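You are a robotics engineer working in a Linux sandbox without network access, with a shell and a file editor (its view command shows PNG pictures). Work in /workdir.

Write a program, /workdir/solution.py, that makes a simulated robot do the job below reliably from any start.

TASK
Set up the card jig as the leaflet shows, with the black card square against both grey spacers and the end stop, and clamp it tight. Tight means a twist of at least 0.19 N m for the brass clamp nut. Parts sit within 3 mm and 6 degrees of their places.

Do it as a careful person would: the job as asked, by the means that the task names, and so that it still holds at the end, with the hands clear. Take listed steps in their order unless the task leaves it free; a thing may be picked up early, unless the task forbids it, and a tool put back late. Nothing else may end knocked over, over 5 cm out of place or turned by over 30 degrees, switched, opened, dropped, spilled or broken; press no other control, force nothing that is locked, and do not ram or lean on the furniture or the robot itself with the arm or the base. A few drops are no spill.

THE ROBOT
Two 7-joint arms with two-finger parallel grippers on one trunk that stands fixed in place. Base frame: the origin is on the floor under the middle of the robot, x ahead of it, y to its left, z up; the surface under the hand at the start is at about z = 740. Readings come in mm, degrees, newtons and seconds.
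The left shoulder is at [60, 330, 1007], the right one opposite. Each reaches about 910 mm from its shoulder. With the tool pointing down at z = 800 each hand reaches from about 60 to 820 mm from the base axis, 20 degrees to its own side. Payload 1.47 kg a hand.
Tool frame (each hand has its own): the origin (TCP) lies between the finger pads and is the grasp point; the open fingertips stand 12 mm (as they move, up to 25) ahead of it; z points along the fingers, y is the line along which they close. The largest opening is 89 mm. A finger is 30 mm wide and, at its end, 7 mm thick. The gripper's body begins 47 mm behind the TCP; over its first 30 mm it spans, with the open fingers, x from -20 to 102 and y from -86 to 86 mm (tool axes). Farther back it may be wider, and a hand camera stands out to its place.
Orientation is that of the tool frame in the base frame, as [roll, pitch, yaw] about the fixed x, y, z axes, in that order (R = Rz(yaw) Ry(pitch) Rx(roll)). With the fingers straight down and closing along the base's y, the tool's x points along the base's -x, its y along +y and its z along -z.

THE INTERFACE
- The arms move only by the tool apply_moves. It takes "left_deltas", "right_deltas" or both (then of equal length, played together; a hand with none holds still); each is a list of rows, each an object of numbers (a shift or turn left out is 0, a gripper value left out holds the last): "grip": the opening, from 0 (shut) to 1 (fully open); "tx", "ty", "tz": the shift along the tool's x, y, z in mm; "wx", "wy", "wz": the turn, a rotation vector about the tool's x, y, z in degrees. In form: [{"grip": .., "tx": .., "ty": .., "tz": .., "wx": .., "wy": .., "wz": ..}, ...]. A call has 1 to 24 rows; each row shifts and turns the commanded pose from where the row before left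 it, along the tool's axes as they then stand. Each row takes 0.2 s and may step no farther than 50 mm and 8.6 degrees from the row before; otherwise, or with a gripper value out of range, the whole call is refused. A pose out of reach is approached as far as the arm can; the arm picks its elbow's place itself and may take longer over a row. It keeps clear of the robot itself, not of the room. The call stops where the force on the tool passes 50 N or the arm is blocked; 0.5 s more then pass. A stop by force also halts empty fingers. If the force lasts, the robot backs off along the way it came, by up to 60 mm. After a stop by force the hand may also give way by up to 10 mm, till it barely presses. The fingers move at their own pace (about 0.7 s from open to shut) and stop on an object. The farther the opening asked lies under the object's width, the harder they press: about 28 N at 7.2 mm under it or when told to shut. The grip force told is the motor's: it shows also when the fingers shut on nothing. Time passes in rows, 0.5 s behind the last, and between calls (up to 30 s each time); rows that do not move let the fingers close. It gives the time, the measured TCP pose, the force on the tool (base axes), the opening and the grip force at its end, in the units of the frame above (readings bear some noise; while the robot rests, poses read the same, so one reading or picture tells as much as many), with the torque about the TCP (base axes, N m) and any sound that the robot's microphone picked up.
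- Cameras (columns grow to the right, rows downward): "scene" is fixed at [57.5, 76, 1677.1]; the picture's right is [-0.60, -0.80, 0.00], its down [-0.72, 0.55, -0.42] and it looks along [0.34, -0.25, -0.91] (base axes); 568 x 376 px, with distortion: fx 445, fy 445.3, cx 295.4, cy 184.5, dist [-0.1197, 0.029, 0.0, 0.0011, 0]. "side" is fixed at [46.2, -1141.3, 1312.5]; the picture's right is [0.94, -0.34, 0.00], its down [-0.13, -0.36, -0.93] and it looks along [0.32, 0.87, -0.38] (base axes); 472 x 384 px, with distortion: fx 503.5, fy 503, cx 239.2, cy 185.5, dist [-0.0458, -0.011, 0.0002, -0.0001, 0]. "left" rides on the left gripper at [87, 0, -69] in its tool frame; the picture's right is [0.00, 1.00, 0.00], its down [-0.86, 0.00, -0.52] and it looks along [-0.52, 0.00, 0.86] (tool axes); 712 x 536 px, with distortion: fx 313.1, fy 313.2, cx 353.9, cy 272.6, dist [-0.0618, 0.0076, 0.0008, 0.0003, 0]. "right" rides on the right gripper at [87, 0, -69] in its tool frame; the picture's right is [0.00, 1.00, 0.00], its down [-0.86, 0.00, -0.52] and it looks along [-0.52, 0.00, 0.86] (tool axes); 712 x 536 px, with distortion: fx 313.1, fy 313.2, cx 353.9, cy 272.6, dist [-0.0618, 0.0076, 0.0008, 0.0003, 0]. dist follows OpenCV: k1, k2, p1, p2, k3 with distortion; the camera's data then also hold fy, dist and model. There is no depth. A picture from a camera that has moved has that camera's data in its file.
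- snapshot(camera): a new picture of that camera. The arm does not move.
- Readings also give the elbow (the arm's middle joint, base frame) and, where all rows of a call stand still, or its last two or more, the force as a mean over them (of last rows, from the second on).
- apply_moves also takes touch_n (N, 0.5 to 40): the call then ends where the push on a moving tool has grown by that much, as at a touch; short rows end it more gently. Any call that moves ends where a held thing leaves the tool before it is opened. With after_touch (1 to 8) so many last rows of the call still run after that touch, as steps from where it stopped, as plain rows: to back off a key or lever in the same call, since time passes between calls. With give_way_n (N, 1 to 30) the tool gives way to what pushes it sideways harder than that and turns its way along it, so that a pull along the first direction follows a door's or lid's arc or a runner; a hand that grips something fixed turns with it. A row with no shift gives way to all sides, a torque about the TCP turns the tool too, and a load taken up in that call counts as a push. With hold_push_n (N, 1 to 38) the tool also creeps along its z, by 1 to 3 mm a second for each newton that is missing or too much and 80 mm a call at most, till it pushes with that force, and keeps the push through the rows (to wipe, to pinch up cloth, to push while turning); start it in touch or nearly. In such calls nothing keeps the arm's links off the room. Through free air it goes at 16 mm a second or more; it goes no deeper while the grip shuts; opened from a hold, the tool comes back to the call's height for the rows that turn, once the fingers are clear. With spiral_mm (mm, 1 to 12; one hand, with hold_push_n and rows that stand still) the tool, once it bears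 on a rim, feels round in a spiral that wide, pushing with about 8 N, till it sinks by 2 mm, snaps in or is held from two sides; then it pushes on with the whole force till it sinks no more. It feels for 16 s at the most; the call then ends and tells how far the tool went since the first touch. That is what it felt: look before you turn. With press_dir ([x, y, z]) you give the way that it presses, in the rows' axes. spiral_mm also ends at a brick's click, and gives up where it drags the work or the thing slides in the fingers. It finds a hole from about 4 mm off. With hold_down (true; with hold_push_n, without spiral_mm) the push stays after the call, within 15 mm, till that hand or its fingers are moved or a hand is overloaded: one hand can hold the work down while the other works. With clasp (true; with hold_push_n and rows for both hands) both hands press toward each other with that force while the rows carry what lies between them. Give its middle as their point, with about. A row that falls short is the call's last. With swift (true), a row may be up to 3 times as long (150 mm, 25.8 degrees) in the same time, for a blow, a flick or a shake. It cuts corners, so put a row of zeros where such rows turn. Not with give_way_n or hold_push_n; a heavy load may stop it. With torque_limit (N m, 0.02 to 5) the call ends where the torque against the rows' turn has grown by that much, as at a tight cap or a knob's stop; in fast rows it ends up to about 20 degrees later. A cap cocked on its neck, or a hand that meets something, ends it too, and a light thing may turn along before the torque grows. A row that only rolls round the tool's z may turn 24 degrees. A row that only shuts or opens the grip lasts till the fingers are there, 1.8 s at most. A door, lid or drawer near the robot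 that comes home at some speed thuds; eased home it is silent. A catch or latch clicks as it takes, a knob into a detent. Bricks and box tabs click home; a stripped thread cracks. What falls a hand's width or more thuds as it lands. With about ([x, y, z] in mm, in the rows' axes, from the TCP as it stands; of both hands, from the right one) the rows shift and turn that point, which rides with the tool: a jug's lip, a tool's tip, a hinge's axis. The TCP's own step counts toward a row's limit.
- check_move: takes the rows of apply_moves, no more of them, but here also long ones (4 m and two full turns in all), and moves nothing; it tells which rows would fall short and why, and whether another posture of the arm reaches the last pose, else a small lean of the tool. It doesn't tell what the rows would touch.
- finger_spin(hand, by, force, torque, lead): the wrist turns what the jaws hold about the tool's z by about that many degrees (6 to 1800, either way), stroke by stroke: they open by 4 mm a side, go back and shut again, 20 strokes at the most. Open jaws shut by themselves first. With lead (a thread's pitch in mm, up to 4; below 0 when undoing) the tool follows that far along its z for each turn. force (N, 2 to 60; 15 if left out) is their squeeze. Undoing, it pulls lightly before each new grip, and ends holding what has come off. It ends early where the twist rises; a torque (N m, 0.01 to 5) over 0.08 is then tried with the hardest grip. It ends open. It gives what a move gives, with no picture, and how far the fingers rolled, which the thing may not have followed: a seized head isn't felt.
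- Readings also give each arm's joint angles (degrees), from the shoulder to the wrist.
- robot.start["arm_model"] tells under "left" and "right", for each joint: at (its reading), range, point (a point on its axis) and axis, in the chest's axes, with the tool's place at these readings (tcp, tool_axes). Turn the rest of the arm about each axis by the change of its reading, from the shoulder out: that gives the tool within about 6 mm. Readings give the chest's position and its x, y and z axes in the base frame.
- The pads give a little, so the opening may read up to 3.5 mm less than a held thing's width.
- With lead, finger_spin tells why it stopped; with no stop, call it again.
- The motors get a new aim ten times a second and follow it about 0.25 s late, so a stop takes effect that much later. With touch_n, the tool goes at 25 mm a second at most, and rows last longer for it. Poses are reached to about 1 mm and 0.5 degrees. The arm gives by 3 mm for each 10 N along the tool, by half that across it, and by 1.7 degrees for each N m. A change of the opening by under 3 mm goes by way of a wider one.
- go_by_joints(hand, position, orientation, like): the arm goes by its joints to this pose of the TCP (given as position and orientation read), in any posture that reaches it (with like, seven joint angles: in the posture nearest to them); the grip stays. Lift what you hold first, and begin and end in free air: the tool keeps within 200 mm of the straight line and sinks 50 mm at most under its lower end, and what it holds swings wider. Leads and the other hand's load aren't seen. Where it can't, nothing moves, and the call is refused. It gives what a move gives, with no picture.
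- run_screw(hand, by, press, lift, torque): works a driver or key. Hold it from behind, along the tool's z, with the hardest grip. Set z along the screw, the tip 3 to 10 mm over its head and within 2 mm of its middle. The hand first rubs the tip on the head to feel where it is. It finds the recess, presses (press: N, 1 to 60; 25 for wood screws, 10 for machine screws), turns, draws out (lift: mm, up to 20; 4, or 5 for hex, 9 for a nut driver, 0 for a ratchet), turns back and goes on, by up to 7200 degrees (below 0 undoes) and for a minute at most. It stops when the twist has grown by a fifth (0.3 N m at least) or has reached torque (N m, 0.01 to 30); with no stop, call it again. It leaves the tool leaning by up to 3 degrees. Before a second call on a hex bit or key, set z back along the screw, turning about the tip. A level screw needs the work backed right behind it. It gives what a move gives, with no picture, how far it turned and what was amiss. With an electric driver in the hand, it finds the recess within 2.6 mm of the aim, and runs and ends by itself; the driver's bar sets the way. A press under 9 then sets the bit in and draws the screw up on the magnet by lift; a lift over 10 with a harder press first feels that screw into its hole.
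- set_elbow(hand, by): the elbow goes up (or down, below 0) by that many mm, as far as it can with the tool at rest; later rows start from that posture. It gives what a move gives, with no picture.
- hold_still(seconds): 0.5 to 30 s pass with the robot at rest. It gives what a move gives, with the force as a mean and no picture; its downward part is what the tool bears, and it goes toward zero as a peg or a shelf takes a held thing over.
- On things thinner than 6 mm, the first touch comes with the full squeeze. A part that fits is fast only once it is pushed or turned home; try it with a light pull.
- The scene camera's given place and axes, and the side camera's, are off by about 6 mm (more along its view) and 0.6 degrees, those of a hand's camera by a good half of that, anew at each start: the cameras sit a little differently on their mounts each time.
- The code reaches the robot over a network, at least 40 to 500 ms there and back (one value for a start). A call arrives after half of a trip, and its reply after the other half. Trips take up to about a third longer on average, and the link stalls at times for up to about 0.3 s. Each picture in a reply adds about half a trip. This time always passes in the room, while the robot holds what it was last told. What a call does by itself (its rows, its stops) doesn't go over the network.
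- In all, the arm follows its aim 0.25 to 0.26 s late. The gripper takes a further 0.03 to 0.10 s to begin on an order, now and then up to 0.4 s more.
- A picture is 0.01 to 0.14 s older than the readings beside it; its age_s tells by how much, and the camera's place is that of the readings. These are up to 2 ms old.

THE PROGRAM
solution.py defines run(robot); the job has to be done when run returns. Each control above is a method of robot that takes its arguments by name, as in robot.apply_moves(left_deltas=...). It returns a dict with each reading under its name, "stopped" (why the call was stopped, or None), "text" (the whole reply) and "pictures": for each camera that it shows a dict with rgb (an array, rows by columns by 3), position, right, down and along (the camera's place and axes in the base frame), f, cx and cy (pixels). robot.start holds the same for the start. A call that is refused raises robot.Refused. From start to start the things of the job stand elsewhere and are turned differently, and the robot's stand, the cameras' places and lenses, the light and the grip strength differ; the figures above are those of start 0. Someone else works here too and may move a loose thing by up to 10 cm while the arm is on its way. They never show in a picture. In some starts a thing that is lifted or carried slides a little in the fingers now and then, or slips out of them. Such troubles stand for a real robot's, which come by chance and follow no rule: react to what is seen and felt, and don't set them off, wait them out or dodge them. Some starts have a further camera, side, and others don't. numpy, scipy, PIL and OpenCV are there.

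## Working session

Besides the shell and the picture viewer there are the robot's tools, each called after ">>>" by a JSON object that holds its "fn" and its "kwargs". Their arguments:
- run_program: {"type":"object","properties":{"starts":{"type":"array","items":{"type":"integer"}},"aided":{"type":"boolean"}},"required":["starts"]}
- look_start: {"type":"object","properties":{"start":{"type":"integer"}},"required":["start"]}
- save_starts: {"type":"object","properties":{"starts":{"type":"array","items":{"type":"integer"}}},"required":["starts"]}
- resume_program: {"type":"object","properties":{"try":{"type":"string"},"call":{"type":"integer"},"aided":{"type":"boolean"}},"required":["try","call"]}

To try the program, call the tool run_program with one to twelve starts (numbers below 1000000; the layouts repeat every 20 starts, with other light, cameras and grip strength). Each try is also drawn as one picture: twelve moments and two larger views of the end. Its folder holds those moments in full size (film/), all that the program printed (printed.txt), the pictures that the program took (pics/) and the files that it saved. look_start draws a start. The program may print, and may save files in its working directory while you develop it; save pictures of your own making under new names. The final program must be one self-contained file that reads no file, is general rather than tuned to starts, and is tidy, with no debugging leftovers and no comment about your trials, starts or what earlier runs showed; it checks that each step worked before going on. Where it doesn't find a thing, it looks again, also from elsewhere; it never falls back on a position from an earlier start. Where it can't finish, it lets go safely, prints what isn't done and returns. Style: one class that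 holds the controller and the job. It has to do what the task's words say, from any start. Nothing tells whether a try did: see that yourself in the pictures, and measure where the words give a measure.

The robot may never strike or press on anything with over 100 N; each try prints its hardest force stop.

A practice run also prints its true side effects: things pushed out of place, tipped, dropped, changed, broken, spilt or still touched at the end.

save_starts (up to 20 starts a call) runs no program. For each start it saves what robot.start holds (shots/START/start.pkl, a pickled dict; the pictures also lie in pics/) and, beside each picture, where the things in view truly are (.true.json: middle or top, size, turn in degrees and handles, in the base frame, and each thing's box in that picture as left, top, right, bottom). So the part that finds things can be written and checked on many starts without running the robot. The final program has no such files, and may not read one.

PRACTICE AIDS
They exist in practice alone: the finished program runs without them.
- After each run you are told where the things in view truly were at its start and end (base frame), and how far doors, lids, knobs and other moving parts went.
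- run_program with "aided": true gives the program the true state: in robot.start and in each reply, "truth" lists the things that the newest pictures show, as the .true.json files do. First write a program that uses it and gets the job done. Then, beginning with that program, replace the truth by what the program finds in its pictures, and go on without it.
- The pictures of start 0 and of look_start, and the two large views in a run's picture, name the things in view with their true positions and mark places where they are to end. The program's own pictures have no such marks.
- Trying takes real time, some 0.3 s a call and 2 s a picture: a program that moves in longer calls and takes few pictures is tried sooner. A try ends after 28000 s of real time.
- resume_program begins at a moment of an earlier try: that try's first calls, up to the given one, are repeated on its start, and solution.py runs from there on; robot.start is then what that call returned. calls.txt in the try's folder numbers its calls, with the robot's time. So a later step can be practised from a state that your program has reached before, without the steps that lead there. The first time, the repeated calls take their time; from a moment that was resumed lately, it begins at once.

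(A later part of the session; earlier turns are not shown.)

>>> {"fn": "run_program", "kwargs": {"starts": [140,141,142,143,144,145,146,147,148,149,150,151], "aided": true}}

```text
start 140: the program ran to its end; ended at 704 s after 240 calls; force stops 0; side effects: none; picture: runs/026_start140/film.png
truly, at the start (base frame, mm): riser block middle [359.0, -3.0, 754.0], turned -88.0 degrees; end stop middle [437.0, -280.0, 758.0], turned 176.0 degrees; grey spacer middle [549.0, 136.0, 748.0], turned 4.0 degrees; grey spacer middle [559.0, 82.0, 748.0], turned 3.0 degrees; metal card middle [463.0, -5.0, 760.0], turned -90.0 degrees; toe clamp middle [553.0, -277.0, 745.0], turned -69.0 degrees; brass clamp nut middle [322.0, -262.0, 755.0], turned 23.0 degrees; hose fitting middle [455.0, 85.0, 765.0], turned -90.0 degrees; cup stem middle [455.0, 145.0, 770.0], turned -90.0 degrees; jig plate middle [422.0, -151.0, 771.0], turned -90.0 degrees; flange disc middle [365.0, 100.0, 752.0], turned -80.0 degrees; card jig board middle [415.0, -155.0, 751.0], turned -90.0 degrees; guide bush middle [347.0, 185.0, 758.0], turned -90.0 degrees; suction cup middle [347.0, 245.0, 759.0], turned -90.0 degrees; suction head board middle [415.0, 275.0, 755.0], turned -90.0 degrees; flange stand middle [437.0, 288.0, 787.0], turned -90.0 degrees
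truly, at the end (base frame, mm): riser block middle [420.0, -144.0, 766.0], turned -90.0 degrees; end stop middle [472.0, -143.0, 770.0], turned -90.0 degrees; grey spacer middle [392.0, -100.0, 768.0], turned -59.0 degrees; grey spacer middle [448.0, -101.0, 768.0], turned 75.0 degrees; metal card middle [420.0, -142.0, 772.0], turned -90.0 degrees; toe clamp middle [420.0, -196.0, 770.0], turned -90.0 degrees; brass clamp nut middle [420.0, -193.0, 788.0], turned 47.0 degrees; steel flange nut middle [347.0, 305.0, 755.0], turned -90.0 degrees; steel flange nut middle [347.0, 365.0, 755.0], turned -90.0 degrees; suction cup middle [347.0, 245.0, 759.0], turned -90.0 degrees; flange stand middle [437.0, 288.0, 787.0], turned -90.0 degrees; suction arm middle [412.0, 453.0, 761.0], turned 0.0 degrees; suction head board middle [415.0, 275.0, 755.0], turned -90.0 degrees; guide bush middle [347.0, 185.0, 758.0], turned -90.0 degrees; cup stem middle [455.0, 145.0, 770.0], turned -90.0 degrees; flange disc middle [365.0, 100.0, 752.0], turned -80.0 degrees
The card is square and clamped tight.
SUMMARY seated 7 plate [0. 0. 0. 0. 0. 0.]

start 141: the program ran to its end; ended at 661 s after 251 calls; force stops 0; side effects: none; picture: runs/026_start141/film.png
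truly, at the start (base frame, mm): riser block middle [459.0, 47.0, 754.0], turned -88.0 degrees; end stop middle [501.0, -269.0, 758.0], turned -89.0 degrees; grey spacer middle [670.0, 232.0, 748.0], turned 58.0 degrees; grey spacer middle [666.0, 128.0, 748.0], turned -30.0 degrees; metal card middle [563.0, 45.0, 760.0], turned -90.0 degrees; toe clamp middle [570.0, -251.0, 759.0], turned -90.0 degrees; brass clamp nut middle [427.0, -106.0, 755.0], turned -163.0 degrees; suction cup middle [447.0, 295.0, 759.0], turned -90.0 degrees; flange stand middle [537.0, 338.0, 787.0], turned -90.0 degrees; guide bush middle [447.0, 235.0, 758.0], turned -90.0 degrees; steel flange nut middle [447.0, 355.0, 755.0], turned -90.0 degrees; cup stem middle [555.0, 195.0, 770.0], turned -90.0 degrees; suction head board middle [515.0, 325.0, 755.0], turned -90.0 degrees; steel flange nut middle [447.0, 415.0, 755.0], turned -90.0 degrees; flange disc middle [465.0, 150.0, 752.0], turned -80.0 degrees; hose fitting middle [555.0, 135.0, 765.0], turned -90.0 degrees
truly, at the end (base frame, mm): riser block middle [520.0, -93.0, 766.0], turned -90.0 degrees; end stop middle [573.0, -93.0, 770.0], turned -91.0 degrees; grey spacer middle [492.0, -51.0, 768.0], turned -36.0 degrees; grey spacer middle [548.0, -51.0, 768.0], turned 39.0 degrees; metal card middle [520.0, -92.0, 772.0], turned -90.0 degrees; toe clamp middle [520.0, -146.0, 770.0], turned -90.0 degrees; brass clamp nut middle [520.0, -143.0, 788.0], turned -132.0 degrees; suction cup middle [447.0, 295.0, 759.0], turned -90.0 degrees; steel flange nut middle [447.0, 355.0, 755.0], turned -90.0 degrees; guide bush middle [447.0, 235.0, 758.0], turned -90.0 degrees; steel flange nut middle [447.0, 415.0, 755.0],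 turned -90.0 degrees; flange stand middle [537.0, 338.0, 787.0], turned -90.0 degrees; suction head board middle [515.0, 325.0, 755.0], turned -90.0 degrees; flange disc middle [465.0, 150.0, 752.0], turned -80.0 degrees; suction arm middle [512.0, 503.0, 761.0], turned 0.0 degrees; cup stem middle [555.0, 195.0, 770.0], turned -90.0 degrees
The grey spacer slipped out of the fingers.
The card is square and clamped tight.
SUMMARY seated 7 plate [0. 0. 0. 0. 0. 0.]

start 142: the program ran to its end; ended at 930 s after 330 calls; force stops 0; side effects: none; picture: runs/026_start142/film.png
truly, at the start (base frame, mm): riser block middle [480.0, 91.0, 752.0], turned 18.0 degrees; end stop middle [376.0, -200.0, 758.0], turned 107.0 degrees; grey spacer middle [499.0, 278.0, 748.0], turned 1.0 degrees; grey spacer middle [510.0, 188.0, 748.0], turned -137.0 degrees; metal card middle [414.0, 94.0, 762.0], turned -91.0 degrees; toe clamp middle [489.0, -186.0, 745.0], turned -83.0 degrees; brass clamp nut middle [281.0, -212.0, 755.0], turned -155.0 degrees; cup stem middle [405.0, 245.0, 770.0], turned -90.0 degrees; hose fitting middle [405.0, 185.0, 765.0], turned -90.0 degrees; flange disc middle [315.0, 200.0, 752.0], turned -80.0 degrees; guide bush middle [297.0, 285.0, 758.0], turned -90.0 degrees; suction cup middle [297.0, 345.0, 759.0], turned -90.0 degrees; flange stand middle [387.0, 388.0, 787.0], turned -90.0 degrees; suction head board middle [365.0, 375.0, 755.0], turned -90.0 degrees; card jig leaflet middle [630.0, -59.0, 864.0], turned -91.0 degrees; jig plate middle [372.0, -51.0, 771.0], turned -90.0 degrees
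truly, at the end (base frame, mm): riser block middle [370.0, -43.0, 766.0], turned -90.0 degrees; end stop middle [423.0, -44.0, 770.0], turned 90.0 degrees; grey spacer middle [342.0, -1.0, 768.0], turned 138.0 degrees; grey spacer middle [398.0, -1.0, 768.0], turned -46.0 degrees; metal card middle [371.0, -42.0, 772.0], turned -90.0 degrees; toe clamp middle [370.0, -96.0, 770.0], turned -90.0 degrees; brass clamp nut middle [370.0, -93.0, 788.0], turned -129.0 degrees; suction cup middle [297.0, 345.0, 759.0], turned -90.0 degrees; guide bush middle [297.0, 285.0, 758.0], turned -90.0 degrees; cup stem middle [405.0, 245.0, 770.0], turned -90.0 degrees; flange stand middle [387.0, 388.0, 787.0], turned -90.0 degrees; steel flange nut middle [297.0, 405.0, 755.0], turned -90.0 degrees; suction head board middle [365.0, 375.0, 755.0], turned -90.0 degrees; steel flange nut middle [297.0, 465.0, 755.0], turned -90.0 degrees; flange disc middle [315.0, 200.0, 752.0], turned -80.0 degrees; hose fitting middle [405.0, 185.0, 765.0], turned -90.0 degrees
truly, parts that move: amber laser shield slides from 0 (shut) to 165 (open) mm: 165 at the start, 165 to 165 on the way, 165 at the end
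The card is square and clamped tight.
SUMMARY seated 7 plate [0. 0. 0. 0. 0. 0.]

start 143: the program ran to its end; ended at 671 s after 260 calls; force stops 0; side effects: none; picture: runs/026_start143/film.png
truly, at the start (base frame, mm): riser block middle [309.0, 97.0, 754.0], turned -88.0 degrees; end stop middle [309.0, -193.0, 758.0], turned 165.0 degrees; grey spacer middle [503.0, 243.0, 748.0], turned -10.0 degrees; grey spacer middle [500.0, 195.0, 748.0], turned -1.0 degrees; metal card middle [413.0, 95.0, 760.0], turned -90.0 degrees; toe clamp middle [399.0, -181.0, 759.0], turned 148.0 degrees; brass clamp nut middle [485.0, -202.0, 747.0], turned 127.0 degrees; cup stem middle [405.0, 245.0, 770.0], turned -90.0 degrees; hose fitting middle [405.0, 185.0, 765.0], turned -90.0 degrees; flange stand middle [387.0, 388.0, 787.0], turned -90.0 degrees; metal card middle [619.0, 241.0, 742.0], turned -90.0 degrees; metal card middle [619.0, 241.0, 741.0], turned -91.0 degrees; metal card middle [618.0, 240.0, 740.0], turned -90.0 degrees; suction head board middle [365.0, 375.0, 755.0], turned -90.0 degrees; guide bush middle [297.0, 285.0, 758.0], turned -90.0 degrees; flange disc middle [315.0, 200.0, 752.0], turned -80.0 degrees
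truly, at the end (base frame, mm): riser block middle [370.0, -43.0, 766.0], turned -91.0 degrees; end stop middle [422.0, -44.0, 770.0], turned 89.0 degrees; grey spacer middle [342.0, -1.0, 768.0], turned -107.0 degrees; grey spacer middle [398.0, -1.0, 768.0], turned 125.0 degrees; metal card middle [370.0, -42.0, 772.0], turned -91.0 degrees; toe clamp middle [368.0, -97.0, 770.0], turned -91.0 degrees; brass clamp nut middle [369.0, -93.0, 788.0], turned 152.0 degrees; suction cup middle [297.0, 345.0, 759.0], turned -90.0 degrees; guide bush middle [297.0, 285.0, 758.0], turned -90.0 degrees; cup stem middle [405.0, 245.0, 770.0], turned -90.0 degrees; flange stand middle [387.0, 388.0, 787.0], turned -90.0 degrees; steel flange nut middle [297.0, 405.0, 755.0], turned -90.0 degrees; suction head board middle [365.0, 375.0, 755.0], turned -90.0 degrees; steel flange nut middle [297.0, 465.0, 755.0], turned -90.0 degrees; hose fitting middle [405.0, 185.0, 765.0], turned -90.0 degrees; flange disc middle [315.0, 200.0, 752.0], turned -80.0 degrees
truly, parts that move: amber laser shield slides from 0 (shut) to 165 (open) mm: 165 at the start, 165 to 165 on the way, 165 at the end
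The card is square and clamped tight.
SUMMARY seated 7 plate [0. 0. 0. 0. 0. 0.]

start 144: the program ran to its end; ended at 899 s after 330 calls; force stops 0; side effects: none; picture: runs/026_start144/film.png
truly, at the start (base frame, mm): riser block middle [339.0, -8.0, 754.0], turned -170.0 degrees; end stop middle [336.0, -269.0, 758.0], turned 150.0 degrees; grey spacer middle [512.0, 137.0, 748.0], turned 18.0 degrees; grey spacer middle [515.0, 62.0, 748.0], turned 13.0 degrees; metal card middle [413.0, -5.0, 760.0], turned -90.0 degrees; toe clamp middle [508.0, -257.0, 745.0], turned -104.0 degrees; brass clamp nut middle [283.0, -284.0, 755.0], turned -14.0 degrees; cup stem middle [405.0, 145.0, 770.0], turned -90.0 degrees; hose fitting middle [405.0, 85.0, 765.0], turned -90.0 degrees; guide bush middle [297.0, 185.0, 758.0], turned -90.0 degrees; flange disc middle [315.0, 100.0, 752.0], turned -80.0 degrees; flange stand middle [387.0, 288.0, 787.0], turned -90.0 degrees; suction cup middle [297.0, 245.0, 759.0], turned -90.0 degrees; suction head board middle [365.0, 275.0, 755.0], turned -90.0 degrees; card jig leaflet middle [648.0, -161.0, 864.0], turned -89.0 degrees; jig plate middle [372.0, -151.0, 771.0], turned -90.0 degrees
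truly, at the end (base frame, mm): riser block middle [371.0, -144.0, 766.0], turned 90.0 degrees; end stop middle [423.0, -143.0, 770.0], turned -90.0 degrees; grey spacer middle [342.0, -101.0, 768.0], turned -49.0 degrees; grey spacer middle [398.0, -101.0, 768.0], turned 72.0 degrees; metal card middle [371.0, -142.0, 772.0], turned -90.0 degrees; toe clamp middle [370.0, -197.0, 770.0], turned -90.0 degrees; brass clamp nut middle [370.0, -193.0, 788.0], turned 8.0 degrees; flange stand middle [387.0, 288.0, 787.0], turned -90.0 degrees; steel flange nut middle [297.0, 305.0, 755.0], turned -90.0 degrees; steel flange nut middle [297.0, 365.0, 755.0], turned -90.0 degrees; suction cup middle [297.0, 245.0, 759.0], turned -90.0 degrees; suction head board middle [365.0, 275.0, 755.0], turned -90.0 degrees; suction arm middle [362.0, 453.0, 761.0], turned 0.0 degrees; guide bush middle [297.0, 185.0, 758.0], turned -90.0 degrees; cup stem middle [405.0, 145.0, 770.0], turned -90.0 degrees; flange disc middle [315.0, 100.0, 752.0], turned -80.0 degrees
truly, parts that move: amber laser shield slides from 0 (shut) to 165 (open) mm: 165 at the start, 165 to 165 on the way, 165 at the end
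The end stop slipped out of the fingers.
The card is square and clamped tight.
SUMMARY seated 7 plate [0. 0. 0. 0. 0. 0.]

start 145: the program ran to its end; ended at 669 s after 262 calls; force stops 0; side effects: none; picture: runs/026_start145/film.png
truly, at the start (base frame, mm): riser block middle [377.0, 141.0, 754.0], turned 49.0 degrees; end stop middle [421.0, -159.0, 758.0], turned 139.0 degrees; grey spacer middle [570.0, 294.0, 748.0], turned 20.0 degrees; grey spacer middle [568.0, 230.0, 748.0], turned 10.0 degrees; metal card middle [463.0, 145.0, 760.0], turned -90.0 degrees; toe clamp middle [553.0, -118.0, 745.0], turned 125.0 degrees; brass clamp nut middle [316.0, -79.0, 755.0], turned 112.0 degrees; card jig leaflet middle [703.0, 0.0, 864.0], turned -90.0 degrees; jig plate middle [423.0, -1.0, 771.0], turned -90.0 degrees; amber laser shield middle [872.0, -25.0, 1060.0], slid to 165.0 (shut 0.0, open 165.0); cup stem middle [455.0, 295.0, 770.0], turned -90.0 degrees; card jig board middle [415.0, -5.0, 751.0], turned -90.0 degrees; guide bush middle [347.0, 335.0, 758.0], turned -90.0 degrees; suction cup middle [347.0, 395.0, 759.0], turned -90.0 degrees; hose fitting middle [455.0, 235.0, 765.0], turned -90.0 degrees; flange stand middle [437.0, 438.0, 787.0], turned -90.0 degrees
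truly, at the end (base frame, mm): riser block middle [419.0, 7.0, 766.0], turned 90.0 degrees; end stop middle [472.0, 7.0, 770.0], turned -90.0 degrees; grey spacer middle [392.0, 49.0, 768.0], turned -72.0 degrees; grey spacer middle [448.0, 49.0, 768.0], turned 72.0 degrees; metal card middle [420.0, 8.0, 772.0], turned -90.0 degrees; toe clamp middle [420.0, -47.0, 770.0], turned -90.0 degrees; brass clamp nut middle [419.0, -43.0, 788.0], turned 133.0 degrees; suction cup middle [347.0, 395.0, 759.0], turned -90.0 degrees; guide bush middle [347.0, 335.0, 758.0], turned -90.0 degrees; steel flange nut middle [347.0, 455.0, 755.0], turned -90.0 degrees; cup stem middle [455.0, 295.0, 770.0], turned -90.0 degrees; flange stand middle [437.0, 438.0, 787.0], turned -90.0 degrees; suction head board middle [415.0, 425.0, 755.0], turned -90.0 degrees; flange disc middle [365.0, 250.0, 752.0], turned -80.0 degrees; steel flange nut middle [347.0, 515.0, 755.0], turned -90.0 degrees; hose fitting middle [455.0, 235.0, 765.0], turned -90.0 degrees
truly, parts that move: amber laser shield slides from 0 (shut) to 165 (open) mm: 165 at the start, 165 to 165 on the way, 165 at the end
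The card is square and clamped tight.
SUMMARY seated 7 plate [0. 0. 0. 0. 0. 0.]

start 146: the program ran to its end; ended at 764 s after 265 calls; force stops 0; side effects: none; picture: runs/026_start146/film.png
truly, at the start (base frame, mm): riser block middle [637.0, 49.0, 750.0], turned 179.0 degrees; end stop middle [524.0, -119.0, 758.0], turned 145.0 degrees; grey spacer middle [656.0, 336.0, 748.0], turned -143.0 degrees; grey spacer middle [666.0, 256.0, 748.0], turned 176.0 degrees; metal card middle [563.0, 145.0, 760.0], turned -90.0 degrees; toe clamp middle [636.0, -63.0, 745.0], turned -89.0 degrees; brass clamp nut middle [592.0, -153.0, 755.0], turned -33.0 degrees; jig plate middle [523.0, -1.0, 771.0], turned -90.0 degrees; flange disc middle [465.0, 250.0, 752.0], turned -80.0 degrees; card jig board middle [515.0, -5.0, 751.0], turned -90.0 degrees; guide bush middle [447.0, 335.0, 758.0], turned -90.0 degrees; hose fitting middle [555.0, 235.0, 765.0], turned -90.0 degrees; cup stem middle [555.0, 295.0, 770.0], turned -90.0 degrees; suction cup middle [447.0, 395.0, 759.0], turned -90.0 degrees; steel flange nut middle [447.0, 455.0, 755.0], turned -90.0 degrees; suction head board middle [515.0, 425.0, 755.0], turned -90.0 degrees
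truly, at the end (base frame, mm): riser block middle [520.0, 6.0, 766.0], turned 90.0 degrees; end stop middle [573.0, 6.0, 770.0], turned -90.0 degrees; grey spacer middle [492.0, 49.0, 768.0], turned 167.0 degrees; grey spacer middle [548.0, 49.0, 768.0], turned -114.0 degrees; metal card middle [521.0, 8.0, 772.0], turned -90.0 degrees; toe clamp middle [519.0, -46.0, 770.0], turned -90.0 degrees; brass clamp nut middle [520.0, -44.0, 788.0], turned -24.0 degrees; suction cup middle [447.0, 395.0, 759.0], turned -90.0 degrees; guide bush middle [447.0, 335.0, 758.0], turned -90.0 degrees; steel flange nut middle [447.0, 455.0, 755.0], turned -90.0 degrees; flange disc middle [465.0, 250.0, 752.0], turned -80.0 degrees; steel flange nut middle [447.0, 515.0, 755.0], turned -90.0 degrees; suction head board middle [515.0, 425.0, 755.0], turned -90.0 degrees; flange stand middle [537.0, 438.0, 787.0], turned -90.0 degrees; cup stem middle [555.0, 295.0, 770.0], turned -90.0 degrees; hose fitting middle [555.0, 235.0, 765.0], turned -90.0 degrees
The card is square and clamped tight.
SUMMARY seated 7 plate [0. 0. 0. 0. 0. 0.]

start 147: the program ran to its end; ended at 678 s after 261 calls; force stops 0; side effects: none; picture: runs/026_start147/film.png
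truly, at the start (base frame, mm): riser block middle [409.0, -3.0, 754.0], turned -88.0 degrees; end stop middle [484.0, -273.0, 758.0], turned -166.0 degrees; grey spacer middle [615.0, 172.0, 748.0], turned -121.0 degrees; grey spacer middle [611.0, 67.0, 748.0], turned -5.0 degrees; metal card middle [513.0, -5.0, 760.0], turned -90.0 degrees; toe clamp middle [601.0, -253.0, 745.0], turned 108.0 degrees; brass clamp nut middle [366.0, -316.0, 755.0], turned -52.0 degrees; cup stem middle [505.0, 145.0, 770.0], turned -90.0 degrees; hose fitting middle [505.0, 85.0, 765.0], turned -90.0 degrees; guide bush middle [397.0, 185.0, 758.0], turned -90.0 degrees; flange disc middle [415.0, 100.0, 752.0], turned -80.0 degrees; suction cup middle [397.0, 245.0, 759.0], turned -90.0 degrees; suction head board middle [465.0, 275.0, 755.0], turned -90.0 degrees; flange stand middle [487.0, 288.0, 787.0], turned -90.0 degrees; steel flange nut middle [397.0, 305.0, 755.0], turned -90.0 degrees; jig plate middle [472.0, -151.0, 771.0], turned -90.0 degrees
truly, at the end (base frame, mm): riser block middle [470.0, -143.0, 766.0], turned -90.0 degrees; end stop middle [522.0, -144.0, 770.0], turned -90.0 degrees; grey spacer middle [442.0, -101.0, 768.0], turned 174.0 degrees; grey spacer middle [498.0, -101.0, 768.0], turned 72.0 degrees; metal card middle [470.0, -142.0, 772.0], turned -90.0 degrees; toe clamp middle [470.0, -197.0, 770.0], turned -90.0 degrees; brass clamp nut middle [470.0, -193.0, 788.0], turned -68.0 degrees; steel flange nut middle [397.0, 305.0, 755.0], turned -90.0 degrees; steel flange nut middle [397.0, 365.0, 755.0], turned -90.0 degrees; suction cup middle [397.0, 245.0, 759.0], turned -90.0 degrees; flange stand middle [487.0, 288.0, 787.0],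 turned -90.0 degrees; guide bush middle [397.0, 185.0, 758.0], turned -90.0 degrees; suction arm middle [462.0, 453.0, 761.0], turned 0.0 degrees; suction head board middle [465.0, 275.0, 755.0], turned -90.0 degrees; cup stem middle [505.0, 145.0, 770.0], turned -90.0 degrees; flange disc middle [415.0, 100.0, 752.0], turned -80.0 degrees
The card is square and clamped tight.
SUMMARY seated 7 plate [0. 0. 0. 0. 0. 0.]

start 148: the program ran to its end; ended at 766 s after 299 calls; force stops 0; side effects: none; picture: runs/026_start148/film.png
truly, at the start (base frame, mm): riser block middle [309.0, 47.0, 754.0], turned -88.0 degrees; end stop middle [387.0, -254.0, 758.0], turned -12.0 degrees; grey spacer middle [520.0, 265.0, 748.0], turned 127.0 degrees; grey spacer middle [507.0, 98.0, 748.0], turned -153.0 degrees; metal card middle [413.0, 45.0, 760.0], turned -90.0 degrees; toe clamp middle [469.0, -268.0, 749.0], turned 125.0 degrees; brass clamp nut middle [502.0, -144.0, 747.0], turned -141.0 degrees; jig plate middle [372.0, -101.0, 771.0], turned -90.0 degrees; cup stem middle [405.0, 195.0, 770.0], turned -90.0 degrees; hose fitting middle [405.0, 135.0, 765.0], turned -90.0 degrees; card jig board middle [365.0, -105.0, 751.0], turned -90.0 degrees; card jig leaflet middle [635.0, -105.0, 864.0], turned -90.0 degrees; flange disc middle [315.0, 150.0, 752.0], turned -80.0 degrees; guide bush middle [297.0, 235.0, 758.0], turned -90.0 degrees; suction cup middle [297.0, 295.0, 759.0], turned -90.0 degrees; flange stand middle [387.0, 338.0, 787.0], turned -90.0 degrees
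truly, at the end (base frame, mm): riser block middle [370.0, -93.0, 766.0], turned -90.0 degrees; end stop middle [423.0, -94.0, 770.0], turned -90.0 degrees; grey spacer middle [342.0, -51.0, 768.0], turned 36.0 degrees; grey spacer middle [398.0, -51.0, 768.0], turned -71.0 degrees; metal card middle [371.0, -92.0, 772.0], turned -90.0 degrees; toe clamp middle [369.0, -147.0, 770.0], turned -90.0 degrees; brass clamp nut middle [370.0, -143.0, 788.0], turned -121.0 degrees; flange stand middle [387.0, 338.0, 787.0], turned -90.0 degrees; suction cup middle [297.0, 295.0, 759.0], turned -90.0 degrees; steel flange nut middle [297.0, 355.0, 755.0], turned -90.0 degrees; guide bush middle [297.0, 235.0, 758.0], turned -90.0 degrees; steel flange nut middle [297.0, 415.0, 755.0], turned -90.0 degrees; suction head board middle [365.0, 325.0, 755.0], turned -90.0 degrees; cup stem middle [405.0, 195.0, 770.0], turned -90.0 degrees; suction arm middle [362.0, 503.0, 761.0], turned 0.0 degrees; flange disc middle [315.0, 150.0, 752.0], turned -80.0 degrees
truly, parts that move: amber laser shield slides from 0 (shut) to 165 (open) mm: 165 at the start, 165 to 165 on the way, 165 at the end
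The riser block slipped out of the fingers.
The toe clamp slipped out of the fingers.
The card is square and clamped tight.
SUMMARY seated 7 plate [0. 0. 0. 0. 0. 0.]

start 149: the program ran to its end; ended at 861 s after 291 calls; force stops 0; side effects: none; picture: runs/026_start149/film.png
truly, at the start (base frame, mm): riser block middle [340.0, 48.0, 754.0], turned 14.0 degrees; end stop middle [268.0, -268.0, 758.0], turned 85.0 degrees; grey spacer middle [513.0, 130.0, 748.0], turned 4.0 degrees; grey spacer middle [500.0, 80.0, 748.0], turned -22.0 degrees; metal card middle [413.0, 45.0, 760.0], turned -90.0 degrees; toe clamp middle [330.0, -245.0, 753.0], turned 51.0 degrees; brass clamp nut middle [268.0, -108.0, 755.0], turned -158.0 degrees; jig plate middle [372.0, -101.0, 771.0], turned -90.0 degrees; cup stem middle [405.0, 195.0, 770.0], turned -90.0 degrees; card jig leaflet middle [635.0, -105.0, 864.0], turned -90.0 degrees; hose fitting middle [405.0, 135.0, 765.0], turned -90.0 degrees; card jig board middle [365.0, -105.0, 751.0], turned -90.0 degrees; flange disc middle [315.0, 150.0, 752.0], turned -80.0 degrees; guide bush middle [297.0, 235.0, 758.0], turned -90.0 degrees; suction cup middle [297.0, 295.0, 759.0], turned -90.0 degrees; flange stand middle [387.0, 338.0, 787.0], turned -90.0 degrees
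truly, at the end (base frame, mm): riser block middle [370.0, -93.0, 766.0], turned -90.0 degrees; end stop middle [422.0, -93.0, 770.0], turned 90.0 degrees; grey spacer middle [342.0, -50.0, 768.0], turned -64.0 degrees; grey spacer middle [398.0, -51.0, 768.0], turned 111.0 degrees; metal card middle [370.0, -92.0, 772.0], turned -90.0 degrees; toe clamp middle [370.0, -147.0, 770.0], turned -90.0 degrees; brass clamp nut middle [369.0, -143.0, 788.0], turned -138.0 degrees; suction cup middle [297.0, 295.0, 759.0], turned -90.0 degrees; flange stand middle [387.0, 338.0, 787.0], turned -90.0 degrees; steel flange nut middle [297.0, 355.0, 755.0], turned -90.0 degrees; guide bush middle [297.0, 235.0, 758.0], turned -90.0 degrees; steel flange nut middle [297.0, 415.0, 755.0], turned -90.0 degrees; suction head board middle [365.0, 325.0, 755.0], turned -90.0 degrees; cup stem middle [405.0, 195.0, 770.0], turned -90.0 degrees; suction arm middle [362.0, 503.0, 761.0], turned 0.0 degrees; flange disc middle [315.0, 150.0, 752.0], turned -80.0 degrees
truly, parts that move: amber laser shield slides from 0 (shut) to 165 (open) mm: 165 at the start, 165 to 165 on the way, 165 at the end
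The card is square and clamped tight.
SUMMARY seated 7 plate [0. 0. 0. 0. 0. 0.]

start 150: the program ran to its end; ended at 910 s after 337 calls; force stops 0; side effects: none; picture: runs/026_start150/film.png
truly, at the start (base frame, mm): riser block middle [409.0, 97.0, 754.0], turned -88.0 degrees; end stop middle [446.0, -209.0, 758.0], turned 68.0 degrees; grey spacer middle [607.0, 318.0, 748.0], turned -147.0 degrees; grey spacer middle [615.0, 201.0, 748.0], turned -89.0 degrees; metal card middle [513.0, 95.0, 760.0], turned -90.0 degrees; toe clamp middle [539.0, -206.0, 759.0], turned -18.0 degrees; brass clamp nut middle [378.0, 18.0, 755.0], turned -176.0 degrees; jig plate middle [472.0, -51.0, 771.0], turned -90.0 degrees; card jig board middle [465.0, -55.0, 751.0], turned -90.0 degrees; guide bush middle [397.0, 285.0, 758.0], turned -90.0 degrees; suction cup middle [397.0, 345.0, 759.0], turned -90.0 degrees; cup stem middle [505.0, 245.0, 770.0], turned -90.0 degrees; card jig leaflet middle [709.0, -59.0, 864.0], turned -91.0 degrees; steel flange nut middle [397.0, 405.0, 755.0], turned -90.0 degrees; flange stand middle [487.0, 388.0, 787.0], turned -90.0 degrees; flange disc middle [415.0, 200.0, 752.0], turned -80.0 degrees
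truly, at the end (base frame, mm): riser block middle [470.0, -44.0, 766.0], turned -90.0 degrees; end stop middle [523.0, -43.0, 770.0], turned 90.0 degrees; grey spacer middle [442.0, 0.0, 768.0], turned 155.0 degrees; grey spacer middle [498.0, -1.0, 768.0], turned -108.0 degrees; metal card middle [470.0, -42.0, 772.0], turned -90.0 degrees; toe clamp middle [470.0, -97.0, 770.0], turned -90.0 degrees; brass clamp nut middle [470.0, -93.0, 788.0], turned -155.0 degrees; suction cup middle [397.0, 345.0, 759.0], turned -90.0 degrees; guide bush middle [397.0, 285.0, 758.0], turned -90.0 degrees; steel flange nut middle [397.0, 405.0, 755.0], turned -90.0 degrees; steel flange nut middle [397.0, 465.0, 755.0], turned -90.0 degrees; flange stand middle [487.0, 388.0, 787.0], turned -90.0 degrees; flange disc middle [415.0, 200.0, 752.0], turned -80.0 degrees; suction head board middle [465.0, 375.0, 755.0], turned -90.0 degrees; cup stem middle [505.0, 245.0, 770.0], turned -90.0 degrees; hose fitting middle [505.0, 185.0, 765.0], turned -90.0 degrees
The grey spacer slipped out of the fingers.
The card is square and clamped tight.
SUMMARY seated 7 plate [0. 0. 0. 0. 0. 0.]

start 151: the program ran to its end; ended at 661 s after 261 calls; force stops 0; side effects: none; picture: runs/026_start151/film.png
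truly, at the start (base frame, mm): riser block middle [544.0, 86.0, 751.0], turned 83.0 degrees; end stop middle [360.0, -145.0, 758.0], turned 125.0 degrees; grey spacer middle [558.0, 433.0, 748.0], turned -117.0 degrees; grey spacer middle [562.0, 238.0, 748.0], turned 131.0 degrees; metal card middle [463.0, 145.0, 760.0], turned -90.0 degrees; toe clamp middle [537.0, -145.0, 745.0], turned 82.0 degrees; brass clamp nut middle [320.0, 21.0, 755.0], turned -40.0 degrees; flange stand middle [437.0, 438.0, 787.0], turned -90.0 degrees; jig plate middle [423.0, 0.0, 771.0], turned -90.0 degrees; cup stem middle [455.0, 295.0, 770.0], turned -90.0 degrees; card jig board middle [415.0, -5.0, 751.0], turned -90.0 degrees; suction head board middle [415.0, 425.0, 755.0], turned -90.0 degrees; suction cup middle [347.0, 395.0, 759.0], turned -90.0 degrees; steel flange nut middle [347.0, 455.0, 755.0], turned -90.0 degrees; guide bush middle [347.0, 335.0, 758.0], turned -90.0 degrees; hose fitting middle [455.0, 235.0, 765.0], turned -90.0 degrees
truly, at the end (base frame, mm): riser block middle [419.0, 6.0, 766.0], turned 90.0 degrees; end stop middle [472.0, 6.0, 770.0], turned 89.0 degrees; grey spacer middle [392.0, 50.0, 768.0], turned 143.0 degrees; grey spacer middle [448.0, 49.0, 768.0], turned -167.0 degrees; metal card middle [420.0, 8.0, 772.0], turned -91.0 degrees; toe clamp middle [419.0, -46.0, 770.0], turned -90.0 degrees; brass clamp nut middle [419.0, -43.0, 788.0], turned -12.0 degrees; suction cup middle [347.0, 395.0, 759.0], turned -90.0 degrees; guide bush middle [347.0, 335.0, 758.0], turned -90.0 degrees; steel flange nut middle [347.0, 455.0, 755.0], turned -90.0 degrees; cup stem middle [455.0, 295.0, 770.0], turned -90.0 degrees; flange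 stand middle [437.0, 438.0, 787.0], turned -90.0 degrees; flange disc middle [365.0, 250.0, 752.0], turned -80.0 degrees; suction head board middle [415.0, 425.0, 755.0], turned -90.0 degrees; steel flange nut middle [347.0, 515.0, 755.0], turned -90.0 degrees; hose fitting middle [455.0, 235.0, 765.0], turned -90.0 degrees
The card is square and clamped tight.
SUMMARY seated 7 plate [0. 0. 0. 0. 0. 0.]
```

```bash
cd /workdir; cp -r src /tmp/src_026; for r in runs/026*; do echo == $r; grep -h "take -> False\|lay_card\|push_on_pins -> False\|travel failed\|push_clear\|rearrange [a-z]\|inspect.*None\|gaps\|plan.*None\|slide_card" $r/log.txt | grep -v "fit measure\|changed by as\|< slide_card" | sed 's/  */ /g' | cut -c1-150; done
```

```text
== runs/026_start140
[401 c157] < lay_card -> True [-3.4 4.5 14.1 0.1 0.1 -0.1]
[408 c163] gaps (2.86, 3.50, 1.31)
[408 c163] > slide_card [-3. 4.5 13.1 -0. -0.1 -0.2] [-3. 5.5 13.1] ((0, 6.47, 0), (4.00, 1.50, 0), (0, 3, 0)) 3
[426 c173] gaps (-0.69, -0.19, 0.43)
[533 c223] gaps (-0.59, -0.10, 0.42)
[698 c238] gaps (-0.34, -0.08, 0.51)
== runs/026_start141
[208 c89] !! travel failed left [-31.5 53. 52.8 180. -0.1 105. ] at [ 140.7 330.9 50.9 -179.8 0. -160.4] (1.20, 37.40, 10.00, 91.40, -7.50, 51.80, -14
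[208 c89] < push_on_pins -> False [144.4 332.1 28.1 -0.2 -0.2 4.5]
[368 c163] < lay_card -> True [-3.7 4.2 14.7 -0. -0.2 -0.5]
[373 c169] gaps (3.99, 3.42, 1.59)
[373 c169] > slide_card [-3.7 4.3 12.6 0. -0.3 -0.6] [-3.7 5.3 12.6] ((0, 6.72, 0), (4.73, 1.50, 0), (0, 3, 0)) 3
[387 c179] gaps (-0.80, -0.81, 0.49)
[496 c235] gaps (-0.80, -0.84, 0.47)
[657 c249] gaps (-0.75, -0.81, 0.42)
== runs/026_start142
[176 c68] < take -> False held [ 3.5 0. 22.7 180. 0. 180. ] w 42.70
[186 c74] < inspect grey spacer [138.3 237.2 -12. -0. 0. 0.3] -> None
[256 c108] < inspect grey spacer [126.9 328.3 -12.2 0. 0. 0.4] -> None
[340 c133] < inspect grey spacer [-26.1 360. 2.8 93. 0.2 -90.2] -> None
[378 c146] < inspect grey spacer [127.9 328.7 -12.3 0. 0. -0.2] -> None
[456 c169] < inspect grey spacer [ 129.7 326.6 -12.7 15.5 -6.7 -103.3] -> None
[647 c247] < lay_card -> True [-3.8 4.2 15.5 0. 0. 0.4]
[660 c256] gaps (2.68, 2.77, 1.93)
[660 c256] > slide_card [-4.2 4.7 12.1 0.1 -0.3 0.6] [-4.2 5.7 12.1] ((0, 6.28, 0), (5.23, 1.50, 0), (0, 3, 0)) 3
[676 c266] gaps (-0.32, -0.72, 0.15)
[767 c315] gaps (-0.30, -0.60, 0.20)
[925 c328] gaps (-0.41, -0.64, 0.19)
== runs/026_start143
[369 c163] < lay_card -> True [-3.9 3.7 16.2 -0. 0.1 -0. ]
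[380 c172] gaps (4.56, 3.67, 2.54)
[380 c172] > slide_card [-4.1 4. 12.6 0. -0.1 -0.2] [-4.1 5. 12.6] ((0, 7.00, 0), (5.07, 1.50, 0), (0, 3, 0)) 3
[396 c182] gaps (-0.08, -0.74, 0.26)
[505 c242] gaps (-0.05, -0.74, 0.28)
[667 c258] gaps (0.01, -0.70, 0.31)
== runs/026_start144
[335 c132] !! travel failed left [ 49.7 9.8 61.9 -180. -0.1 90. ] at [ -35.6 -119. 84.3 -180. -0.2 150.9] (46.80, 48.60, 29.00, 71.20, -23.30, 66.00, 
[335 c132] < push_on_pins -> False [ -33.7 -120. 56.3 -0. -0.1 150.9]
[364 c143] > rearrange end stop [ -54.1 -145.7 -2.9 90. 0. -11.3]
[364 c143] < plan [ -54.1 -145.7 -2.9 90. 0. -11.3] righting -> None
[428 c168] > rearrange end stop [ -19.3 -138.3 -2.9 90. 0. -179.9]
[572 c229] < lay_card -> True [-4. 4.4 16.4 0.1 -0. -0.1]
[586 c238] gaps (3.57, 4.06, 2.64)
[586 c238] > slide_card [-3.9 4.5 12.4 0. -0.1 0.1] [-3.9 5.5 12.4] ((0, 6.50, 0), (4.90, 1.50, 0), (0, 3, 0)) 3
[601 c248] gaps (-1.13, -0.36, 0.00)
[716 c309] gaps (-0.91, -0.23, 0.10)
[894 c328] gaps (-0.60, -0.14, 0.21)
== runs/026_start145
[199 c96] < take -> False held [ -3.5 -0. 22.7 -180. 0. -165. ] w 42.80
[207 c102] < inspect grey spacer [147. 294.4 -12. -0. 0. 1.2] -> None
[393 c178] < lay_card -> True [-3.1 4.6 15.6 0. 0. -0.1]
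[398 c184] gaps (3.61, 2.42, 1.71)
[398 c184] > slide_card [-3.4 4.8 12.4 -0. -0.2 -0.4] [-3.4 5.8 12.4] ((0, 6.19, 0), (4.38, 1.50, 0), (0, 3, 0)) 3
[412 c194] gaps (-1.11, -0.96, 0.08)
[511 c247] gaps (-1.11, -0.88, 0.15)
[664 c260] gaps (-1.01, -0.98, 0.10)
== runs/026_start146
[417 c176] < lay_card -> True [-3.4 3.2 17.6 -0. -0.1 -0.1]
[423 c182] gaps (4.74, 5.00, 1.29)
[423 c182] > slide_card [-3.8 2.9 12.7 -0.1 -0.2 -0. ] [-3.8 3.9 12.7] ((0, 8.06, 0), (4.77, 1.50, 0), (0, 3, 0)) 3
[439 c192] gaps (-0.60, -0.18, 0.23)
[541 c248] gaps (-0.51, -0.26, 0.10)
[759 c263] gaps (-0.38, -0.12, 0.15)
== runs/026_start147
[68 c25] < take -> False held [ 0. 0. 20.9 180. 0. 180. ] w 62.10
[383 c170] < lay_card -> True [-3.8 4.1 16.1 -0.1 0.1 -0.1]
[388 c176] gaps (3.40, 2.78, 1.99)
[388 c176] > slide_card [-3.8 4.3 12.5 -0.1 -0. -0.6] [-3.8 5.3 12.5] ((0, 6.66, 0), (4.84, 1.50, 0), (0, 3, 0)) 3
[403 c186] gaps (-0.89, -0.52, 0.17)
[508 c242] gaps (-0.85, -0.43, 0.22)
[673 c259] gaps (-0.70, -0.39, 0.27)
== runs/026_start148
[111 c48] !! travel failed left [ -1.5 7.5 46.3 -180. -0. 180. ] at [ -12.7 36.6 51.2 179.9 -0.3 -179.3] (29.40, 19.40, 23.90, 121.70, -11.50, 41.30, 
[111 c48] < push_on_pins -> False [-13.8 36.6 29. 0.1 0.3 0.7]
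[134 c59] < inspect riser block [-13.8 36.6 6. 0.1 0.3 0.7] -> None
[417 c189] < lay_card -> True [-3.2 3.8 15.1 0.1 0.1 0.4]
[429 c198] gaps (2.91, 3.23, 1.39)
[429 c198] > slide_card [-3. 3.6 12.5 0.1 -0.2 0.5] [-3. 4.6 12.5] ((0, 7.37, 0), (4.00, 1.50, 0), (0, 3, 0)) 3
[445 c208] gaps (-0.73, -0.96, 0.30)
[476 c221] !! travel failed right [ -2.5 -56.9 70.4 180. 0.3 -90. ] at [ 96.1 -166.4 75.6 179.4 -19.5 124.7] (-7.40, 8.60, 8.80, 129.80, 19.00, 53.80,
[476 c221] < push_on_pins -> False [ 96.6 -166.7 44.7 -0.6 -19.8 124.7]
[588 c280] gaps (-0.67, -0.92, 0.35)
[761 c297] gaps (-0.67, -0.87, 0.30)
== runs/026_start149
[171 c65] < inspect grey spacer [128. 179.9 -11.4 -0. 0. -0.5] -> None
[213 c77] < inspect grey spacer [128.2 179.7 -11.7 -0. 0. -0.3] -> None
[274 c92] < inspect grey spacer [127.5 179.9 -11.7 -0. 0. -0.2] -> None
[532 c195] < lay_card -> True [-4.5 4.8 14.8 0.2 -0.2 0.1]
[545 c204] gaps (2.11, 3.46, 3.33)
[545 c204] > slide_card [-5.3 4.8 11.8 0.1 -0.5 0.5] [-5.3 5.8 11.8] ((0, 6.20, 0), (6.31, 1.50, 0), (0, 3, 0)) 3
[562 c214] gaps (-0.60, -0.48, 0.11)
[682 c271] gaps (-0.41, -0.42, 0.19)
[856 c289] gaps (-0.54, -0.47, 0.10)
== runs/026_start150
[188 c76] !! travel failed left [ 26.3 52.5 52.8 180. 0.1 -105. ] at [ 92.2 161. 53.6 -179.8 0. -145.3] (16.90, 26.40, 7.20, 108.50, -4.30, 45.20, -11
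[188 c76] < push_on_pins -> False [ 89.5 159.1 30.7 -0.2 0.1 34.6]
[202 c84] < inspect grey spacer [ 89.5 159.1 -4. -0.2 0.1 34.6] -> None
[254 c98] < take -> False held [ 3.5 0. 22.7 180. 0. 180. ] w 43.10
[279 c107] < inspect grey spacer [138. 238.2 -12. 0. 0. -54.3] -> None
[557 c223] < lay_card -> True [-3.1 3.1 14.5 0.2 0. -0.1]
[563 c229] gaps (4.25, 3.94, 0.95)
[563 c229] > slide_card [-3.5 2.9 12.4 0.2 -0.2 -0.2] [-3.5 3.9 12.4] ((0, 8.12, 0), (4.50, 1.50, 0), (0, 3, 0)) 3
[580 c239] gaps (-1.00, -0.46, 0.05)
[600 c248] > rearrange toe clamp [ 67.6 -152.4 -4.2 -53.7 0.3 -5.9]
[736 c316] gaps (-1.05, -0.47, -0.02)
[905 c335] gaps (-0.85, -0.31, 0.19)
== runs/026_start151
[348 c166] < lay_card -> True [-3.6 4.4 16.8 0.3 0.3 -0.3]
[354 c172] gaps (3.52, 3.26, 0.84)
[354 c172] > slide_card [-2.8 4. 12.3 0.2 -0. -0.8] [-2.8 5. 12.3] ((0, 6.97, 0), (3.77, 1.50, 0), (0, 3, 0)) 3
[369 c182] gaps (-0.46, -0.91, 0.08)
[489 c242] gaps (-0.07, -0.88, 0.30)
[656 c259] gaps (-0.13, -0.89, 0.29)
```

```bash
cd /workdir && cat runs/026*/log.txt | grep "^      call" | grep -v go_by | sed 's/call [0-9]* //; s/in row [0-9]* ([a-z]* hand)//; s/ F \[.*//' | cut -c1-170 | sort | uniq -c | sort -rn | head -30; grep -h "end; real" runs/026*/log.txt
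```

```text
     16       apply_moves ['move', 'shift', 'push_on_pins'] {'stopped': 'stopped : the force on the tool changed by as muc'}
     11       apply_moves ['move', 'shift', 'push_on_pins'] {'stopped': 'stopped : the force on the tool changed by as mu'}
      7       apply_moves ['move', 'shift', 'lay_card'] {'stopped': 'stopped : the force on the tool changed by as muc'}
      6       apply_moves ['move', 'shift', 'slide_card'] {'stopped': 'stopped : the force on the tool changed by as muc'}
      5       finger_spin ['g', 'run', 'run'] {'fingers rolled': 1130.0, 'strokes': 7}
      4       finger_spin ['g', 'run', 'run'] {'fingers rolled': 1170.0, 'strokes': 7}
      4       apply_moves ['move', 'travel', '_travel2'] {'stopped': 'stopped : the held thing left the tool; the comman'}
      3       apply_moves ['move', 'shift', 'slide_card'] {'stopped': 'stopped : the force on the tool changed by as much'}
      3       apply_moves ['move', 'shift', 'slide_card'] {'stopped': 'stopped : the force on the tool changed by as mu'}
      3       apply_moves ['move', 'shift', 'push_on_pins'] {'stopped': 'stopped : the force on the tool changed by as much'}
      3       apply_moves ['move', 'shift', 'lay_card'] {'stopped': 'stopped : the force on the tool changed by as much'}
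      2       finger_spin ['g', 'run', 'run'] {'stopped': 'the twist at the wrist rose to the torque asked for', 'fingers rolled': 1053.0, 'strokes': 8}
      2       finger_spin ['g', 'run', 'run'] {'fingers rolled': 1140.0, 'strokes': 7}
      2       apply_moves ['move', 'shift', 'set_down'] {'stopped': 'stopped : the force on the tool changed by as mu'}
      2       apply_moves ['move', 'shift', 'lay_card'] {'stopped': 'stopped : the force on the tool changed by as mu'}
      1       finger_spin ['g', 'run', 'run'] {'stopped': 'the twist at the wrist rose to the torque asked for', 'fingers rolled': 636.0, 'strokes': 7}
      1       finger_spin ['g', 'run', 'run'] {'stopped': 'the twist at the wrist rose to the torque asked for', 'fingers rolled': 2.0, 'strokes': 2}
      1       finger_spin ['g', 'run', 'run'] {'stopped': 'the twist at the wrist rose to the torque asked for', 'fingers rolled': 1070.0, 'strokes': 8}
      1       finger_spin ['g', 'run', 'run'] {'stopped': 'the twist at the wrist rose to the torque asked for', 'fingers rolled': 1052.0, 'strokes': 9}
      1       finger_spin ['g', 'run', 'run'] {'stopped': 'the twist at the wrist rose to the torque asked for', 'fingers rolled': 1052.0, 'strokes': 8}
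      1       finger_spin ['g', 'run', 'run'] {'stopped': 'the twist at the wrist rose to the torque asked for', 'fingers rolled': 1051.0, 'strokes': 8}
      1       finger_spin ['g', 'run', 'run'] {'stopped': 'the twist at the wrist rose to the torque asked for', 'fingers rolled': 1047.0, 'strokes': 8}
      1       finger_spin ['g', 'run', 'run'] {'stopped': 'the twist at the wrist rose to the torque asked for', 'fingers rolled': 1042.0, 'strokes': 9}
      1       finger_spin ['g', 'run', 'run'] {'stopped': 'the twist at the wrist rose to the torque asked for', 'fingers rolled': 1032.0, 'strokes': 9}
      1       finger_spin ['g', 'run', 'run'] {'stopped': 'the twist at the wrist rose to the torque asked for', 'fingers rolled': 1027.0, 'strokes': 8}
      1       finger_spin ['g', 'run', 'run'] {'fingers rolled': 1180.0, 'strokes': 7}
      1       finger_spin ['g', 'run', 'run'] {'fingers rolled': 1080.0, 'strokes': 7}
      1       finger_spin ['g', 'run', 'run'] {'fingers rolled': 1070.0, 'strokes': 7}
      1       apply_moves ['move', 'shift', 'set_down'] {'stopped': 'stopped : the force on the tool changed by as much'}
      1       apply_moves ['move', 'shift', 'rise'] {'stopped': 'stopped : the held thing left the tool; the comma'}
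[704 c240] end; real 1446.68 cpu 172.78 pictures 50
[661 c251] end; real 1481.42 cpu 188.00 pictures 53
[930 c330] end; real 1891.98 cpu 330.98 pictures 76
[671 c260] end; real 1453.58 cpu 172.03 pictures 50
[899 c330] end; real 1723.87 cpu 242.84 pictures 61
[668 c262] end; real 1510.46 cpu 195.18 pictures 56
[764 c265] end; real 1660.69 cpu 207.13 pictures 51
[678 c261] end; real 1455.27 cpu 175.39 pictures 53
[766 c299] end; real 1627.09 cpu 212.64 pictures 60
[861 c291] end; real 1758.40 cpu 263.18 pictures 62
[910 c337] end; real 1790.43 cpu 243.61 pictures 67
[661 c261] end; real 1404.49 cpu 166.42 pictures 51
```

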